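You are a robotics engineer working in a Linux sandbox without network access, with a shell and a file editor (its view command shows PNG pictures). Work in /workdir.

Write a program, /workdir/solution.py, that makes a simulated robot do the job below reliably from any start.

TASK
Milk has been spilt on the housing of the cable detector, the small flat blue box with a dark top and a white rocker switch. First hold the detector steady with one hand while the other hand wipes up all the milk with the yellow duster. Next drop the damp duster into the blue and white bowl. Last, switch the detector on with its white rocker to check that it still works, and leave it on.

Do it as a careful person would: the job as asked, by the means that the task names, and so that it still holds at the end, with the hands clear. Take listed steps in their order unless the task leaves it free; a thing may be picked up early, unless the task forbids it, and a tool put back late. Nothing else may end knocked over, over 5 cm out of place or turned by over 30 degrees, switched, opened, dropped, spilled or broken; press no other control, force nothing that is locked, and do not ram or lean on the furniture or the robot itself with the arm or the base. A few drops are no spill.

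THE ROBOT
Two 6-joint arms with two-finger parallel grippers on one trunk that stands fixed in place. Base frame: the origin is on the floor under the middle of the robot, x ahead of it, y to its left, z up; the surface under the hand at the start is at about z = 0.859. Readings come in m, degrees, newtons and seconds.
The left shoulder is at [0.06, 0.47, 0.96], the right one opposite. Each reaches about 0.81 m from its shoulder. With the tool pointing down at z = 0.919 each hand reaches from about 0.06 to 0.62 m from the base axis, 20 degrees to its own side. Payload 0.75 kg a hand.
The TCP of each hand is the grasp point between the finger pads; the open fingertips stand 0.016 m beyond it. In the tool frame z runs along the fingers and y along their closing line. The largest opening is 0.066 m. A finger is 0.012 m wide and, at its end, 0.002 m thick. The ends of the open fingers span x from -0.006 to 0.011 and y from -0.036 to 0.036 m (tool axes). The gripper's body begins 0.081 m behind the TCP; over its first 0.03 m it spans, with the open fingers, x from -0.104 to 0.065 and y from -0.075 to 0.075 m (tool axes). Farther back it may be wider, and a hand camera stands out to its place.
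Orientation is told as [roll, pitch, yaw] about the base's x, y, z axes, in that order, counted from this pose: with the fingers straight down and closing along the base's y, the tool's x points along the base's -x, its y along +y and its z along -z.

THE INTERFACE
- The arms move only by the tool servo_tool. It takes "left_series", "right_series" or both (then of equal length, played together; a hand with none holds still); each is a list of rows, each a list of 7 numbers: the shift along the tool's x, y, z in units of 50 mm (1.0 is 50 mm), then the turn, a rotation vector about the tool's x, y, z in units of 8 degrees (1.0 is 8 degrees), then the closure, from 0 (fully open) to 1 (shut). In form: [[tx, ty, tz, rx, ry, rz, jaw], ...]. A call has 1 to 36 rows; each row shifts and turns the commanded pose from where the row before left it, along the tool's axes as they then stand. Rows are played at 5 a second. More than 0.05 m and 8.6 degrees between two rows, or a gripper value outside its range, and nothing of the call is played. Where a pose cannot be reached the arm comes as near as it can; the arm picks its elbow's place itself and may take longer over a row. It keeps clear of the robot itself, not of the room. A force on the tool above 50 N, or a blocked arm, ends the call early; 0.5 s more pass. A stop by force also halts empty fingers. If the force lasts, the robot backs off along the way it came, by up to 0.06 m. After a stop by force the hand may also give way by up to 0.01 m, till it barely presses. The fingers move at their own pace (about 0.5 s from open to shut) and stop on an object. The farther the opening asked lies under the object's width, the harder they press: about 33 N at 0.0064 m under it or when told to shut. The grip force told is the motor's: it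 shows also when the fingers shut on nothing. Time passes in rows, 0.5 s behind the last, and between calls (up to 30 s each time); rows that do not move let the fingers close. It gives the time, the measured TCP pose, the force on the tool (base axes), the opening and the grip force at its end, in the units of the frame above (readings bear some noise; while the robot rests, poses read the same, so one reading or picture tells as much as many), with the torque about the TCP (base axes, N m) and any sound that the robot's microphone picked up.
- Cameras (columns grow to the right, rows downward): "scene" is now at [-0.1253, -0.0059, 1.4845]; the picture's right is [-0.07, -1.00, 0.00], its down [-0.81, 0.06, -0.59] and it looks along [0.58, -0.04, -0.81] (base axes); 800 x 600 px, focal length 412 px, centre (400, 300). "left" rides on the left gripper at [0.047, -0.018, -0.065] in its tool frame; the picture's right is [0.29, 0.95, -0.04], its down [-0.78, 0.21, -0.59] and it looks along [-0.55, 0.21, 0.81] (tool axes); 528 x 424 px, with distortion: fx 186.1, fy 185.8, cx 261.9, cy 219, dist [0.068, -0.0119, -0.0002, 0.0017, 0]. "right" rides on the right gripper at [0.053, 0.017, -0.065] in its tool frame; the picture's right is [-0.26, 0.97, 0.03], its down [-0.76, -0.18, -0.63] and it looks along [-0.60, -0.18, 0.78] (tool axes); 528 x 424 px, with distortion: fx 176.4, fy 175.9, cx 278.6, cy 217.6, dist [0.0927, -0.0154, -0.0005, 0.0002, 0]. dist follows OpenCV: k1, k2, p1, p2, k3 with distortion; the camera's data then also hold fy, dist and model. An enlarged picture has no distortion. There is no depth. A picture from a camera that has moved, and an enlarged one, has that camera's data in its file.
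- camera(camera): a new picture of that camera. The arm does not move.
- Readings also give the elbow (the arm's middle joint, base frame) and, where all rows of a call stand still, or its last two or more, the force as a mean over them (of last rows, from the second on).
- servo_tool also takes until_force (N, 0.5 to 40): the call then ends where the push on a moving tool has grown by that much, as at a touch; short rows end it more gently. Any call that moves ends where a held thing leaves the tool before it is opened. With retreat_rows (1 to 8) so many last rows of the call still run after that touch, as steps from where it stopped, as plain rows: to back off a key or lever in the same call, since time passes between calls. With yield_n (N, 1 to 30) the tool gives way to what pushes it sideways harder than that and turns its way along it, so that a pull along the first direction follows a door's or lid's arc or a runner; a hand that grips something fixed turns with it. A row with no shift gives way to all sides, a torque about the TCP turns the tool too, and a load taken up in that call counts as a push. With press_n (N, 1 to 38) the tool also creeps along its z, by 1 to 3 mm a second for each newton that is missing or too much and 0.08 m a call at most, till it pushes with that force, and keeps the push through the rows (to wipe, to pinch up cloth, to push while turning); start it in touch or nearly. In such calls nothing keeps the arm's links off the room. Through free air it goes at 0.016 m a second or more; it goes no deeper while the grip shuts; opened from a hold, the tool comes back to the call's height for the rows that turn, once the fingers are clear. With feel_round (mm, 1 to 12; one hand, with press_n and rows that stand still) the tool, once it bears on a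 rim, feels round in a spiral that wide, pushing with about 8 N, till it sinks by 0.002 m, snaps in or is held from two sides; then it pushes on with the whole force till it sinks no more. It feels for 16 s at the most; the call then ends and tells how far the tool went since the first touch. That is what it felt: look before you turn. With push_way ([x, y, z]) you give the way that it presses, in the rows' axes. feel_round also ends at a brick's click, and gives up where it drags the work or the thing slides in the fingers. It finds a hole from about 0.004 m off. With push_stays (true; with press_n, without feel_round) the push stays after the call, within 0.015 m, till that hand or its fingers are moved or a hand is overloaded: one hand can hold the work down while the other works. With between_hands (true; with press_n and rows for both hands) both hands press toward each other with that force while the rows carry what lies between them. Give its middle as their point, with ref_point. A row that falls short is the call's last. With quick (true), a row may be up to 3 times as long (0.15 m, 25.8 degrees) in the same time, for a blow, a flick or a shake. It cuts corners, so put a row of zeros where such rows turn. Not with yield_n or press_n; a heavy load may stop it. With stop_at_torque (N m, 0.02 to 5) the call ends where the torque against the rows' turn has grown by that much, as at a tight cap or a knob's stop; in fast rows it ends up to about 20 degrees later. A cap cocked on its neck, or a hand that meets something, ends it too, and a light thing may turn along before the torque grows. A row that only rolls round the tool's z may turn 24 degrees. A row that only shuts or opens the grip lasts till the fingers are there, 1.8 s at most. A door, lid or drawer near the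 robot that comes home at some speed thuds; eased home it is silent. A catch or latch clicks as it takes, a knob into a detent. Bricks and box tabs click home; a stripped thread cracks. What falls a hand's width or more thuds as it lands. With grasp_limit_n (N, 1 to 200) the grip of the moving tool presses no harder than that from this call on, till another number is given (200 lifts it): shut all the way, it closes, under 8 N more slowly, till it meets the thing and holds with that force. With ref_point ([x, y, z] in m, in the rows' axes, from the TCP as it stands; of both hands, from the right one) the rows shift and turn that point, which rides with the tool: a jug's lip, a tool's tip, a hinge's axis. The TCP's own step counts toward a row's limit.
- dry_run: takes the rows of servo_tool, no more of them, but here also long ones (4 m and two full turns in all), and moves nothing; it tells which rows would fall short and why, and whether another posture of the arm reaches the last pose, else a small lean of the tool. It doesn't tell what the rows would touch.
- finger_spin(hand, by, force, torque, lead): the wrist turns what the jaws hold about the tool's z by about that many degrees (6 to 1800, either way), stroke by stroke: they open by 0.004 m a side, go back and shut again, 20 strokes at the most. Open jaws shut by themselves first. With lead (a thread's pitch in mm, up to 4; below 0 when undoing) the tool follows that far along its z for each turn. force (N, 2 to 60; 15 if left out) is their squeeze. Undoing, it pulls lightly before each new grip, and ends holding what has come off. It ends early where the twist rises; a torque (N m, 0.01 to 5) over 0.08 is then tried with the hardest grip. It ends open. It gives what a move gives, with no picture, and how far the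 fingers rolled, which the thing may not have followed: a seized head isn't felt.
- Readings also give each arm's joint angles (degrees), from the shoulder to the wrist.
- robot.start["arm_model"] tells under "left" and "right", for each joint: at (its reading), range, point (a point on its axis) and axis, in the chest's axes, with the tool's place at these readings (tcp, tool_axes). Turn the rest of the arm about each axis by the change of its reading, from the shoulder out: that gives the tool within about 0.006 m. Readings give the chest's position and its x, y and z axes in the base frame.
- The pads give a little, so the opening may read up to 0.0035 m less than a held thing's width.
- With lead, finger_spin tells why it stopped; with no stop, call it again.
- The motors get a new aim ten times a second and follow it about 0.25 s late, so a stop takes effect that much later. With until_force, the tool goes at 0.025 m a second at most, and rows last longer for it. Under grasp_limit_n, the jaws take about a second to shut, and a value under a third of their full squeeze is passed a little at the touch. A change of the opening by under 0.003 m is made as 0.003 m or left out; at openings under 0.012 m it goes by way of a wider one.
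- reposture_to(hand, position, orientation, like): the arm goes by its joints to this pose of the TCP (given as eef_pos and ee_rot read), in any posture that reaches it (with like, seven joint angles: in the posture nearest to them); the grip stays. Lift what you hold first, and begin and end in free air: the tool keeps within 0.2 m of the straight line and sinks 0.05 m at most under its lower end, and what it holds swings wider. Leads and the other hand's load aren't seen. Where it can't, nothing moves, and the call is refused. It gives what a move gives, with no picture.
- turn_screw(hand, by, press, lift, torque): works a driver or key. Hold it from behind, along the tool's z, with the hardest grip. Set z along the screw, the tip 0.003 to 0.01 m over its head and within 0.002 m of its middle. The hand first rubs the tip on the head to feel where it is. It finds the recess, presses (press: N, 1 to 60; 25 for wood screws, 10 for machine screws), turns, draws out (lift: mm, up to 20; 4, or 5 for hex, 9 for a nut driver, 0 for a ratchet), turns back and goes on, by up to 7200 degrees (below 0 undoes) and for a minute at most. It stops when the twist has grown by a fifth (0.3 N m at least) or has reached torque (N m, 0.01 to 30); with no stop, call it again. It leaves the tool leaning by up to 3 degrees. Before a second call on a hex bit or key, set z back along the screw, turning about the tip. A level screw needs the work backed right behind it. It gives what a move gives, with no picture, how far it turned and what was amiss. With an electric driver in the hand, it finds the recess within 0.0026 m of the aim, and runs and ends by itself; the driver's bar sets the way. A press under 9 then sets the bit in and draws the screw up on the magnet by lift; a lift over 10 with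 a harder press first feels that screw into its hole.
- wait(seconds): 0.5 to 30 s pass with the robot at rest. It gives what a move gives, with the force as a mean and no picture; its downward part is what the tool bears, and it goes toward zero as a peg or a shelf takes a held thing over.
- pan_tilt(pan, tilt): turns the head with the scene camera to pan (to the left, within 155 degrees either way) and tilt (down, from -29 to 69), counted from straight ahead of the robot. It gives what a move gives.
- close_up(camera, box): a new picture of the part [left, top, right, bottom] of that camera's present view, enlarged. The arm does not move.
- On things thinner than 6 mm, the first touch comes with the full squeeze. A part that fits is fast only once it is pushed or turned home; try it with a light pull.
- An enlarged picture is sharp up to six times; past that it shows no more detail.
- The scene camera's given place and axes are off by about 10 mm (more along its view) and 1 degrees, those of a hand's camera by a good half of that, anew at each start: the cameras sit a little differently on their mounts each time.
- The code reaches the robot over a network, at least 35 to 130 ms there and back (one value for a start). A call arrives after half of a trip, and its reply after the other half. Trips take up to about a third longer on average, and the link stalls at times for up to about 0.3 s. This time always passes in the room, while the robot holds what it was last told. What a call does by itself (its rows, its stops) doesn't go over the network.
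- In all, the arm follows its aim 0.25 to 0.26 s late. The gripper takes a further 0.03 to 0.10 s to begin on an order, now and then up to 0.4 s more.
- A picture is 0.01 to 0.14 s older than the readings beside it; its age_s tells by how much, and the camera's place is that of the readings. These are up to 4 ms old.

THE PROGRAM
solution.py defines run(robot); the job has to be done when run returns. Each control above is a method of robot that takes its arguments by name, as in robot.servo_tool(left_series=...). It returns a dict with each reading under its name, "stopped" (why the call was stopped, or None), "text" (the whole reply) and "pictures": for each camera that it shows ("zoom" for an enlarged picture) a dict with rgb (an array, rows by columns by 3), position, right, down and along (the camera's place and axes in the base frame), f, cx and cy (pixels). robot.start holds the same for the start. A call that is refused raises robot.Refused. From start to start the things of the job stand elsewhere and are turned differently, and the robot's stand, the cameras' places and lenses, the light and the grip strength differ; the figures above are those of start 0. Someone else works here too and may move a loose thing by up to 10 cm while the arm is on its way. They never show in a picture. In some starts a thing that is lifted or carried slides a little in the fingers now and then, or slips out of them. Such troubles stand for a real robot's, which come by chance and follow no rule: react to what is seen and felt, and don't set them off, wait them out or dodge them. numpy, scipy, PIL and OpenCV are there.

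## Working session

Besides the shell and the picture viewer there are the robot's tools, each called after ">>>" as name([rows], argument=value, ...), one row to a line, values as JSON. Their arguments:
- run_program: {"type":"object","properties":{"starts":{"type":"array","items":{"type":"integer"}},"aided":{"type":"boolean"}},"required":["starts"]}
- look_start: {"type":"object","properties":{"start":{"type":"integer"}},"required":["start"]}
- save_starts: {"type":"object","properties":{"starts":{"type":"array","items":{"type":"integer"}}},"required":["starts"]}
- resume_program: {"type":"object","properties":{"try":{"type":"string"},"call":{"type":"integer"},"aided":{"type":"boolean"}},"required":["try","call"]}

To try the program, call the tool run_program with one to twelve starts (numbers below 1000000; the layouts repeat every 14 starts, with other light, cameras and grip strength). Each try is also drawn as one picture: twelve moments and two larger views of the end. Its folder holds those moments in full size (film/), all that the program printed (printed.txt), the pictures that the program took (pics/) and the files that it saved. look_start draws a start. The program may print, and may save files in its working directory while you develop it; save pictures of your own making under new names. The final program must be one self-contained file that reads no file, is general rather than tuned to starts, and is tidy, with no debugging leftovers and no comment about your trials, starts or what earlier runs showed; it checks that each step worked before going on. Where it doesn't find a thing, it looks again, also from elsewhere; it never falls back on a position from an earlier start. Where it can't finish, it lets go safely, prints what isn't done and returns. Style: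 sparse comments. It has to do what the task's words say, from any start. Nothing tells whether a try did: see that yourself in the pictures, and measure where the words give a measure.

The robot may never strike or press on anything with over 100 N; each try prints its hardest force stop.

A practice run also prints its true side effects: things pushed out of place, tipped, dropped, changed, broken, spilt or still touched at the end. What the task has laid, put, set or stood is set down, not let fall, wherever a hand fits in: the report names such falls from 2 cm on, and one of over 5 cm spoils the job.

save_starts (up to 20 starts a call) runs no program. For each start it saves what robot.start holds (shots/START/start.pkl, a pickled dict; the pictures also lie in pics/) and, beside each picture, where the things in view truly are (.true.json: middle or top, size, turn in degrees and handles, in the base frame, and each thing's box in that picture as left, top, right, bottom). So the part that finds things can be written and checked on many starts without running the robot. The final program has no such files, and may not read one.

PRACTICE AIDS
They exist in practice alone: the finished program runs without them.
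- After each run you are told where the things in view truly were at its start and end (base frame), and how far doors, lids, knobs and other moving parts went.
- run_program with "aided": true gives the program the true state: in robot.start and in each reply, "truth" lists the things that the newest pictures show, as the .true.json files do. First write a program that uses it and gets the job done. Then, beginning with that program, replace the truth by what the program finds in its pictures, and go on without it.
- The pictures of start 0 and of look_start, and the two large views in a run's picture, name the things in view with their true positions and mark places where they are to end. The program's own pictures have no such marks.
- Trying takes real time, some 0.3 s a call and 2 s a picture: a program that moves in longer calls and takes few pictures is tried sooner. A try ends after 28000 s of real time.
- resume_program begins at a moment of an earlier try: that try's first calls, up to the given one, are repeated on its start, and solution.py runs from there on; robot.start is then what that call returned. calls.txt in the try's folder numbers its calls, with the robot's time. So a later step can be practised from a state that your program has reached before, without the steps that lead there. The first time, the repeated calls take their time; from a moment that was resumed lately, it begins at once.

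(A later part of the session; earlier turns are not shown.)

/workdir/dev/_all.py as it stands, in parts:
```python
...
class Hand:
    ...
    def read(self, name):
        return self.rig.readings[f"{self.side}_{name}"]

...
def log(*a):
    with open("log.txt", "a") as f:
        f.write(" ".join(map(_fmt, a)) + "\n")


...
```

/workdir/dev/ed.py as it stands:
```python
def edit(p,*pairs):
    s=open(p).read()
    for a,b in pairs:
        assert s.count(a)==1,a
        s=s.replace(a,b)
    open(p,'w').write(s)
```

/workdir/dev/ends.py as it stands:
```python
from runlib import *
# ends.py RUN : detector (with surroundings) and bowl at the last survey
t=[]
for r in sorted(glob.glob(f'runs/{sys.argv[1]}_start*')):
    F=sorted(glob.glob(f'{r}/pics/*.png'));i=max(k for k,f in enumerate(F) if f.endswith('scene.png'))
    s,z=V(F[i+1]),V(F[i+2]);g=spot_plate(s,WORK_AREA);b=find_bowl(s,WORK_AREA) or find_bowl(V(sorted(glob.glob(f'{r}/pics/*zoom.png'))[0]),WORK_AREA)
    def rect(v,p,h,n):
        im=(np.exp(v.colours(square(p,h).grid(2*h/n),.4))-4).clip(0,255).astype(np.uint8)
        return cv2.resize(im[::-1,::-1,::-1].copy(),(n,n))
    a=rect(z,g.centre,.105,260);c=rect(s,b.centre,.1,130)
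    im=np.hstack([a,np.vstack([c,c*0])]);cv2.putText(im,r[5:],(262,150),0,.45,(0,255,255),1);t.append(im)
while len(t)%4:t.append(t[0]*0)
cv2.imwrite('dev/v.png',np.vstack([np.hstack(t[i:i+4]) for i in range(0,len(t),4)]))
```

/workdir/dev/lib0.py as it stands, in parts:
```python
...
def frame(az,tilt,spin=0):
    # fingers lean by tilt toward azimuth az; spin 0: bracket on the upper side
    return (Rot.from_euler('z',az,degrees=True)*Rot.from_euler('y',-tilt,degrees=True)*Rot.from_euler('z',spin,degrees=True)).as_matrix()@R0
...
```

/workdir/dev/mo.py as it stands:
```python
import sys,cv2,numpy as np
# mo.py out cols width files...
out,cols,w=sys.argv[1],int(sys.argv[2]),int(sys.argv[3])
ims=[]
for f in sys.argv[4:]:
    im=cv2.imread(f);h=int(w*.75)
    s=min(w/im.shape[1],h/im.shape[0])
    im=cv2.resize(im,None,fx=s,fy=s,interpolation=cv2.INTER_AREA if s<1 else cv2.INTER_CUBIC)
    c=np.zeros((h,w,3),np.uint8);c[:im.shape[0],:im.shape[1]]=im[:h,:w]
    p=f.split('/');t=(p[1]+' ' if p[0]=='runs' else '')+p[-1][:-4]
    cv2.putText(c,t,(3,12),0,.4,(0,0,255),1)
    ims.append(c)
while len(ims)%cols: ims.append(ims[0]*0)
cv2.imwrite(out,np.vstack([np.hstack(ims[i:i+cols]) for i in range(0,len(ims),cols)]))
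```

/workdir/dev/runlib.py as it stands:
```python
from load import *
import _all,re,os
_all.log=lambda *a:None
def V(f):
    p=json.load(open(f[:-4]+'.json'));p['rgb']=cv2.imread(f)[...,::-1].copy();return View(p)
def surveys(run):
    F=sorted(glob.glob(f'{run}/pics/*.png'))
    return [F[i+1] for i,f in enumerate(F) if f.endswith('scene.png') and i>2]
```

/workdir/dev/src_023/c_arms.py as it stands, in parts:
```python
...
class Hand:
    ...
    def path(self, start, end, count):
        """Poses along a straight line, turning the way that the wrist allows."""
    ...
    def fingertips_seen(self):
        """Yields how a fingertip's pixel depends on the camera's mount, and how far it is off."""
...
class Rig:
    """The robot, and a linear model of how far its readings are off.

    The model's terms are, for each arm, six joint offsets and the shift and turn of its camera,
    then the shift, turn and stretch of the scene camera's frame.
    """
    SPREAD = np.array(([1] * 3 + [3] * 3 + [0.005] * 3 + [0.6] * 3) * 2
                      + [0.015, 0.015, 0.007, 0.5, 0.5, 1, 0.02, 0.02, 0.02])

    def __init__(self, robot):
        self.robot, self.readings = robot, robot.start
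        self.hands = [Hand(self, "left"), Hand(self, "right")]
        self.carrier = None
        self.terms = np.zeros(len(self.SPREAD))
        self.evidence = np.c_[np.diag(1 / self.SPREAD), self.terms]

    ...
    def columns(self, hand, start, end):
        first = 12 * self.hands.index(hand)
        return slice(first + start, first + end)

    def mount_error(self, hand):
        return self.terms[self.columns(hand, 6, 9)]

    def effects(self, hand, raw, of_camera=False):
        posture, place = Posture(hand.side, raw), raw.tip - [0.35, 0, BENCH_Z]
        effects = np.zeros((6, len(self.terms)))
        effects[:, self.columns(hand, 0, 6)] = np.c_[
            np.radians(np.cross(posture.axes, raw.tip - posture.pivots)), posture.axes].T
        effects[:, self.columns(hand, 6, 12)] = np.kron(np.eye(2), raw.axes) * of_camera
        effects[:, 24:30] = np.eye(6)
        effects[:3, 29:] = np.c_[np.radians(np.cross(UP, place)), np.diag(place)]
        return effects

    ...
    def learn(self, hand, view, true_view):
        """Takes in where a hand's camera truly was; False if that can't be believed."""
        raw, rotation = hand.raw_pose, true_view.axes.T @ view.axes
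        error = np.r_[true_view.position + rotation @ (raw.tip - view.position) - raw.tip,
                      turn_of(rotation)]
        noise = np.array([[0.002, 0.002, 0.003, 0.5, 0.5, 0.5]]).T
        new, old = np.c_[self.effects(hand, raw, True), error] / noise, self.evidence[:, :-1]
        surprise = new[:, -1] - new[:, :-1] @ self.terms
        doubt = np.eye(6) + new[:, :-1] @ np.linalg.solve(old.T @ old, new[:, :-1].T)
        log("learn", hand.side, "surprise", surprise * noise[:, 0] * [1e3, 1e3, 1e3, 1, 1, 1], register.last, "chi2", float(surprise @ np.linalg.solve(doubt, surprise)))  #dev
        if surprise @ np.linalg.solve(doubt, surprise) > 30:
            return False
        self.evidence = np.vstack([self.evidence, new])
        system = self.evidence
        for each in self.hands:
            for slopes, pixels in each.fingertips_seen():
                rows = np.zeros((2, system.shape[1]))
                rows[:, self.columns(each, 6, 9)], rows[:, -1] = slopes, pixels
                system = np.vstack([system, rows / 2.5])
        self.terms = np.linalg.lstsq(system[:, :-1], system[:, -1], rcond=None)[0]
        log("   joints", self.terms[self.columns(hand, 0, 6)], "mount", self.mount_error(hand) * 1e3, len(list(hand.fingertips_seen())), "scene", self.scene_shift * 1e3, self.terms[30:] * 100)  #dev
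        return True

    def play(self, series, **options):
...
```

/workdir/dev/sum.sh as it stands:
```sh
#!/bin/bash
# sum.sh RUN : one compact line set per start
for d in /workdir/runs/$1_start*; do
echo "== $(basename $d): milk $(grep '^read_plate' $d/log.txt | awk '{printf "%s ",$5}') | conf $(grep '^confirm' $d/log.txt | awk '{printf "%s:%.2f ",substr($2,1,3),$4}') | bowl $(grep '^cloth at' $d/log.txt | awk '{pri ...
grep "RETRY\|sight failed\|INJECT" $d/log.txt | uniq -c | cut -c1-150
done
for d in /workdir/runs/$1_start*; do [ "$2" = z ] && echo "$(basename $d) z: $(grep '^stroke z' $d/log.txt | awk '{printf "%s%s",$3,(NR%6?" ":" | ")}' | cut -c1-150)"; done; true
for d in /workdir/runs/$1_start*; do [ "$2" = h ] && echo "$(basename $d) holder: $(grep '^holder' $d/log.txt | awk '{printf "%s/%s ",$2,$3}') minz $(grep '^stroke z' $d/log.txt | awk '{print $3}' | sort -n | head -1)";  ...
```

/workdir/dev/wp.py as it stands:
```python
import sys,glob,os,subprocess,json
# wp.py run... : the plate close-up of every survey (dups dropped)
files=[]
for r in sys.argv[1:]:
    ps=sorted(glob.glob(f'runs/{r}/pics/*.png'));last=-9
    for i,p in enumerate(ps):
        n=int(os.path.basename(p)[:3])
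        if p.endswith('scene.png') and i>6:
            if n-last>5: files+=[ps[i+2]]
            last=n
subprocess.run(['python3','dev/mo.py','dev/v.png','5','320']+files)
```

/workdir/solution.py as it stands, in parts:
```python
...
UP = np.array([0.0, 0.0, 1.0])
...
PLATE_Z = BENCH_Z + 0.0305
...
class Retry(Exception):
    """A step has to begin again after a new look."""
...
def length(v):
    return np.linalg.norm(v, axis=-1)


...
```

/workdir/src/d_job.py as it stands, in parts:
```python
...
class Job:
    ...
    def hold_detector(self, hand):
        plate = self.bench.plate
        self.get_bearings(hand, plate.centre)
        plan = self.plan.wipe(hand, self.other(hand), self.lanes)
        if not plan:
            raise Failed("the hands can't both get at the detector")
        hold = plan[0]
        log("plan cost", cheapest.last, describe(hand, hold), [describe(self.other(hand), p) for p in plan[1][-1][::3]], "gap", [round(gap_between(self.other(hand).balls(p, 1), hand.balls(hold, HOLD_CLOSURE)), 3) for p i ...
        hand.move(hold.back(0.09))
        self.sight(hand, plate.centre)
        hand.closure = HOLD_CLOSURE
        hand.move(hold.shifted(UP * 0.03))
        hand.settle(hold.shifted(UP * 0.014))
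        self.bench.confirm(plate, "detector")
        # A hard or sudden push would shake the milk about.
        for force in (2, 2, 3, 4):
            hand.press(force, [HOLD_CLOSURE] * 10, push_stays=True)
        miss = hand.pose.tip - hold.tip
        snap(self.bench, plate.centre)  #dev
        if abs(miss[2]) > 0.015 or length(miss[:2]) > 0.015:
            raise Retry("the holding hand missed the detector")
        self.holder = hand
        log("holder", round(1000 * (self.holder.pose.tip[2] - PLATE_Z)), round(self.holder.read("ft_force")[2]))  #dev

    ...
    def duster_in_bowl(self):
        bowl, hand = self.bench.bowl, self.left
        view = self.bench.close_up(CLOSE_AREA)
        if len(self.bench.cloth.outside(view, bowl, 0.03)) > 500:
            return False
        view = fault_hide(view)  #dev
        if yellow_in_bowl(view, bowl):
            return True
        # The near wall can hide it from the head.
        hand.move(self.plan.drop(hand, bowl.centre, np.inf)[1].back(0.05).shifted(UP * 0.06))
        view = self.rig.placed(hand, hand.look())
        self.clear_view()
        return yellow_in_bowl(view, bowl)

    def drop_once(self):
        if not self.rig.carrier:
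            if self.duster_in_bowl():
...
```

```bash
cd /workdir; dev/sum.sh 024 h && python3 dev/ends.py 024 && cp dev/v.png dev/v1.png && python3 dev/wp.py 024_start62 && cp dev/v.png dev/v2.png
```

```text
== 024_start21: milk 1262 0 0 0  | conf det:0.01 dus:0.01 bow:0.01 det:0.02  | bowl 0  | drop <r0.8  | chi 2 5 4 2 6 
== 024_start31: milk 1350 0 0 0  | conf det:0.00 dus:0.01 bow:0.02 det:0.04  | bowl 0  | drop <l2.0  | chi 3 0 1 0 1 
== 024_start41: milk 1270 0 0 0  | conf det:0.00 dus:0.01 bow:0.01 det:0.05  | bowl 0  | drop <l0.7  | chi 4 3 3 3 1 
== 024_start48: milk 1311 0 0 0  | conf det:0.01 dus:0.01 bow:0.01 det:0.02  | bowl 0  | drop <r3.6  | chi 5 4 3 1 1 
== 024_start50: milk 1227 0 0 0  | conf det:0.01 dus:0.01 bow:0.01 det:0.06  | bowl 0  | drop <l0.7  | chi 3 1 3 1 0 
== 024_start59: milk 1221 0 0 0  | conf det:0.00 dus:0.01 bow:0.01 det:0.03  | bowl 0  | drop <l1.4  | chi 4 3 0 1 0 
== 024_start61: milk 1207 0 0 0  | conf det:0.01 dus:0.01 bow:0.03 det:0.03  | bowl 0  | drop <l2.2  | chi 2 1 1 2 0 
== 024_start62: milk 1283 4 4 0 0 0  | conf det:0.01 dus:0.01 det:0.01 bow:0.02 det:0.02  | bowl 0  | drop <r2.9  | chi 4 2 3 0 1 6 2 
== 024_start68: milk 1184 0 0 0  | conf det:0.02 dus:0.01 bow:0.01 det:0.02  | bowl 0  | drop <l0.7  | chi 1 1 1 2 1 
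== 024_start69: milk 1240 0 0 0  | conf det:0.00 dus:0.01 bow:0.00 det:0.04  | bowl 0  | drop <l0.6  | chi 3 1 6 0 1 
024_start21 holder: 3/9 4/9 4/10 4/9 4/10 4/9 4/10  minz -3
024_start31 holder: 12/9 11/11 11/10 11/10 11/10 11/10 11/10  minz -2
024_start41 holder: 2/7 1/8 1/10 1/10 1/9 1/9 1/10  minz -3
024_start48 holder: 4/9 4/10 4/8 4/10 4/11 4/10 4/10  minz -2
024_start50 holder: -1/10 -1/10 0/9 0/9 0/11 0/10 0/10  minz -2
024_start59 holder: -1/10 -1/10 -1/10 -1/11 -1/10 -1/10 -1/9  minz -12
024_start61 holder: 2/9 2/10 2/10 2/9 2/9 2/9 2/9  minz -12
024_start62 holder: 3/9 3/8 3/11 3/10 3/10 3/10 3/9 3/8 3/9 3/9 3/9 3/9 3/9 3/9  minz -2
024_start68 holder: 2/10 2/10 2/10 2/11 2/11 2/10 2/10  minz -1
024_start69 holder: 2/9 2/10 2/10 2/9 2/9 2/8 2/9  minz -3
```

View /workdir/dev/v1.png

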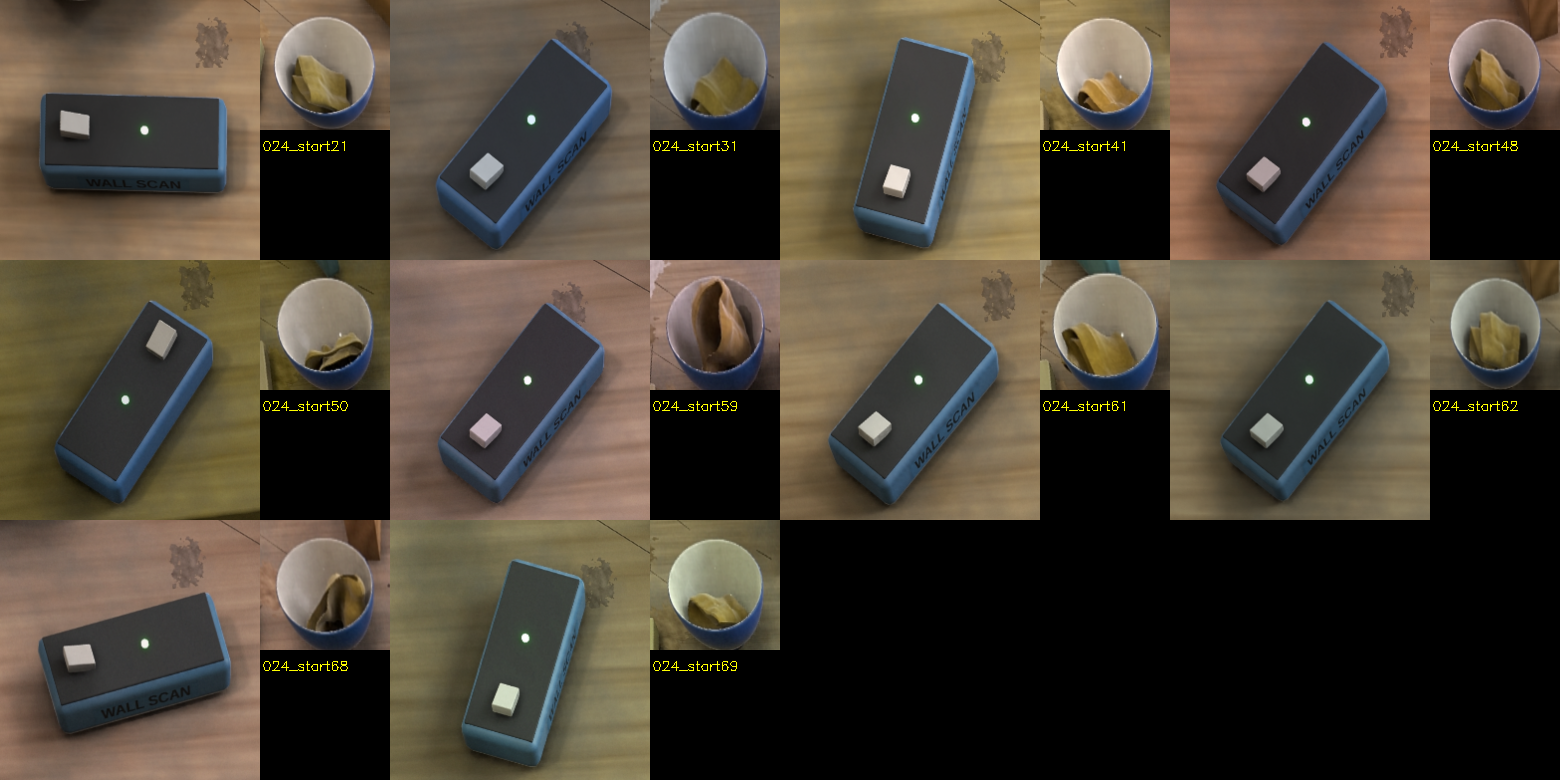

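View /workdir/dev/v2.png

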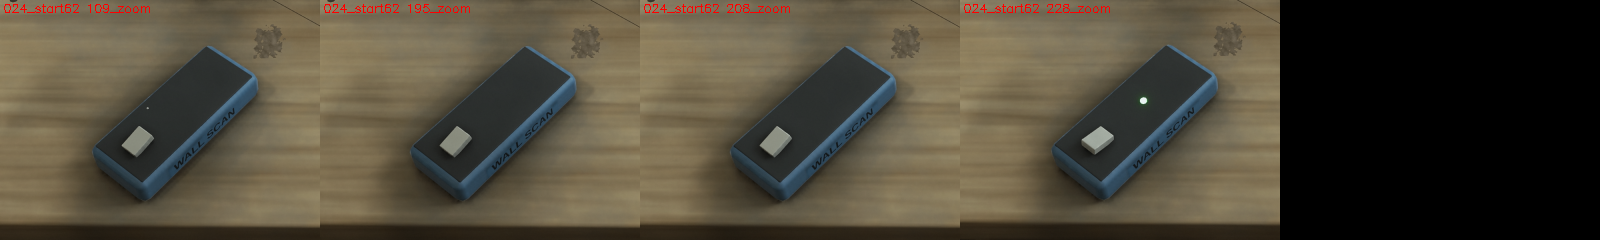

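```bash
cd /workdir && cat > dev/t14.py <<'E'
import glob,re,numpy as np
R=[]
for f in sorted(glob.glob('runs/02*/log.txt')):
    L=open(f).read().split('\n')
    h=[int(l.split()[1]) for l in L if l.startswith('holder')]
    i=[k for k,l in enumerate(L) if l.startswith('touch cost')]
    j=[k for k,l in enumerate(L) if l.startswith('pinch')]
    if not h or not i: continue
    tip=lambda l:np.array([float(x) for x in re.search(r'tip \[(.*?)\]',l).group(1).split()])
    t0=tip(L[i[0]]);p=[l for l in L[i[0]:] if re.search(r' w \S+ \S+ 4 ',l)]
    q=[l for l in L[j[0]:] if re.search(r' w \S+ \S+ 8 ',l)]
    R.append((f[5:-8],h[0],(tip(p[0])-t0)[2],(tip(q[0])-tip(L[j[0]]))[2]))
for r in sorted(R,key=lambda r:r[1]):print(*r,end=' | ')
a=np.array([r[1:] for r in R]);print();print(a.mean(0),a.std(0));print(np.corrcoef(a.T))
E
python3 dev/t14.py; grep -A1 "^learn" runs/024_start31/log.txt | cut -c1-200; P=runs/024_start31/pics; ls $P | grep png | head -12 | tr '\n' ' '
```

```text
023_start43 -10 1.0 -9.0 | 021_start43 -9 -7.0 -9.0 | 021_start40 -6 -3.0 -7.0 | 023_start47 -4 4.0 -3.0 | 021_start36 -3 -7.0 -7.0 | 021_start44 -2 -5.0 0.0 | 021_start46 -2 -3.0 -6.0 | 023_start36 -2 2.0 -6.0 | 021_start38 -1 1.0 -4.0 | 024_start50 -1 1.0 -2.0 | 024_start59 -1 -2.0 -1.0 | 023_start50 0 -2.0 -2.0 | 023_start55 0 -2.0 -2.0 | 023_start87 0 -1.0 0.0 | 021_start41 1 0.0 0.0 | 023_start49 1 1.0 1.0 | 021_start45 2 4.0 0.0 | 023_start33 2 1.0 -1.0 | 024_start41 2 1.0 0.0 | 024_start61 2 1.0 -2.0 | 024_start68 2 2.0 -2.0 | 024_start69 2 1.0 -1.0 | 021_start35 3 3.0 3.0 | 021_start39 3 0.0 0.0 | 024_start21 3 3.0 1.0 | 024_start62 3 2.0 -1.0 | 023_start48 4 3.0 2.0 | 024_start48 4 5.0 1.0 | 021_start42 5 3.0 0.0 | 023_start42 5 1.0 0.0 | 021_start37 7 6.0 6.0 | 024_start31 12 10.0 7.0 | 
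[ 0.6875  0.75   -1.375 ] [4.2532157  3.473111   3.62930779]
[[1.         0.69917423 0.8973411 ]
 [0.69917423 1.         0.68177371]
 [0.8973411  0.68177371 1.        ]]
learn left surprise [ 12.4 -20.4  12.4  -0.3  -0.6   0.8] (834, 947) chi2 2.941
   joints [ 0.   0.  -0.2  0.4 -0.7 -0.7] mount [-1.8 -1.4 -8.6] 2 scene [ 10.3 -17.4   1.7] [ 0.1 -0.1  0.2]
--
learn left surprise [ 0.9  0.5 -0.4  0.4 -0.6 -0.1] (469, 560) chi2 0.409
   joints [-0.1 -0.  -0.1  0.7 -0.6 -0.8] mount [-1.6 -1.4 -9. ] 2 scene [ 10.5 -18.1   0.9] [-0.2  0.2  0.2]
--
learn right surprise [ 5.9 -9.3 -4.7  0.  -0.5  0. ] (854, 924) chi2 1.155
   joints [-0.7  0.   0.2 -0.6 -0.3 -0.7] mount [-2.1 -2.3 -1.1] 1 scene [  9.3 -21.1  -0.9] [-0.1  0.9 -0.1]
--
learn right surprise [-1.9  0.3 -0.9 -0.   0.3  0.2] (496, 561) chi2 0.428
   joints [-0.5 -0.1  0.1 -0.4 -0.1 -0.6] mount [-3.5 -4.5  1.7] 2 scene [  8.9 -20.9  -0.4] [-0.2  0.9 -0. ]
--
learn left surprise [-1.9  1.1 -0.4 -0.1 -0.1  0.1] (745, 817) chi2 0.565
   joints [ 0.2 -0.3 -0.1  0.7 -0.4 -0.6] mount [-1.4 -1.4 -9.2] 2 scene [  8.6 -20.5  -0.6] [-0.1  1.  -0. ]
000_left.png 000_right.png 000_scene.png 003_scene.png 004_zoom.png 005_zoom.png 008_left.png 011_left.png 015_zoom.png 022_zoom.png 025_right.png 027_right.png 
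```

```bash
cd /workdir && cp -r src dev/src_024 && python3 - <<'E'
import sys;sys.path.insert(0,'dev')
from ed import edit
edit('src/c_arms.py',
('''    then the shift, turn and stretch of the scene camera's frame.
''','''    then the shift, turn and stretch of the scene camera's frame, and last an error in height
    that all sightings share.
'''),
('0.5, 0.5, 1, 0.02, 0.02, 0.02])','0.5, 0.5, 1, 0.02, 0.02, 0.02, 0.003])'),
('''        effects[:3, 29:] = np.c_[np.radians(np.cross(UP, place)), np.diag(place)]
''','''        effects[:3, 29:] = np.c_[np.radians(np.cross(UP, place)), np.diag(place), UP * of_camera]
'''),
('''            return False
        self.evidence = np.vstack([self.evidence, new])
        system = self.evidence
''','''            return False
        self.refit(new)
        log("   joints", self.terms[self.columns(hand, 0, 6)], "mount", self.mount_error(hand) * 1e3, len(list(hand.fingertips_seen())), "scene", self.scene_shift * 1e3, self.terms[30:] * 100)  #dev
        return True

    def learn_touch(self, hand, z):
        raw = hand.raw_pose
        self.refit(np.r_[self.effects(hand, raw)[2], z - raw.tip[2]] / 0.002)

    def refit(self, new):
        system = self.evidence = np.vstack([self.evidence, new])
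'''),
('''rcond=None)[0]
        log("   joints", self.terms[self.columns(hand, 0, 6)], "mount", self.mount_error(hand) * 1e3, len(list(hand.fingertips_seen())), "scene", self.scene_shift * 1e3, self.terms[30:] * 100)  #dev
        return True
''','''rcond=None)[0]
'''))
edit('src/d_job.py',
('''        if abs(miss[2]) > 0.015 or length(miss[:2]) > 0.015:
            raise Retry("the holding hand missed the detector")
''','''        if abs(miss[2]) > 0.019 or length(miss[:2]) > 0.015:
            raise Retry("the holding hand missed the detector")
        log("holder", round(1000 * miss[2]), "pre")  #dev
        self.rig.learn_touch(hand, PLATE_Z)
'''))
E
dev/build.sh final && python3 dev/lint.py | head -3; dev/build.sh; sed -n '/    def learn(/,/    def play/p' solution.py | grep -v '#dev'
```

```text
1337 solution.py
unused name SPREAD 739
undefined set()
["# Rough sizes, to know the things by. The bench's nominal height only fixes the scene frame.", "# The duster's sheen depends on the viewpoint, so it only serves the wide searches.", 'STIFF_LENGTH = 0.025  # how far cloth stands out of the fingers before it hangs down', '# In tool axes from the fingertips: balls (x, y, z, radius) and the corners of an open finger', "self.alarm_level += 0.08  # so that a mere shadow can't hold the job up for good", '# A hard or sudden push would shake the milk about.', "# A duster that isn't caught slides toward the finger that stood higher.", '# Cloth that rides on the rocker bridges the drops beside it, so work outward to them.', '# The near wall can hide it from the head.']
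1449 solution.py
    def learn(self, hand, view, true_view):
        """Takes in where a hand's camera truly was; False if that can't be believed."""
        raw, rotation = hand.raw_pose, true_view.axes.T @ view.axes
        error = np.r_[true_view.position + rotation @ (raw.tip - view.position) - raw.tip,
                      turn_of(rotation)]
        noise = np.array([[0.002, 0.002, 0.003, 0.5, 0.5, 0.5]]).T
        new, old = np.c_[self.effects(hand, raw, True), error] / noise, self.evidence[:, :-1]
        surprise = new[:, -1] - new[:, :-1] @ self.terms
        doubt = np.eye(6) + new[:, :-1] @ np.linalg.solve(old.T @ old, new[:, :-1].T)
        if surprise @ np.linalg.solve(doubt, surprise) > 30:
            return False
        self.refit(new)
        return True

    def learn_touch(self, hand, z):
        raw = hand.raw_pose
        self.refit(np.r_[self.effects(hand, raw)[2], z - raw.tip[2]] / 0.002)

    def refit(self, new):
        system = self.evidence = np.vstack([self.evidence, new])
        for each in self.hands:
            for slopes, pixels in each.fingertips_seen():
                rows = np.zeros((2, system.shape[1]))
                rows[:, self.columns(each, 6, 9)], rows[:, -1] = slopes, pixels
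                system = np.vstack([system, rows / 2.5])
        self.terms = np.linalg.lstsq(system[:, :-1], system[:, -1], rcond=None)[0]

    def play(self, series, **options):
```

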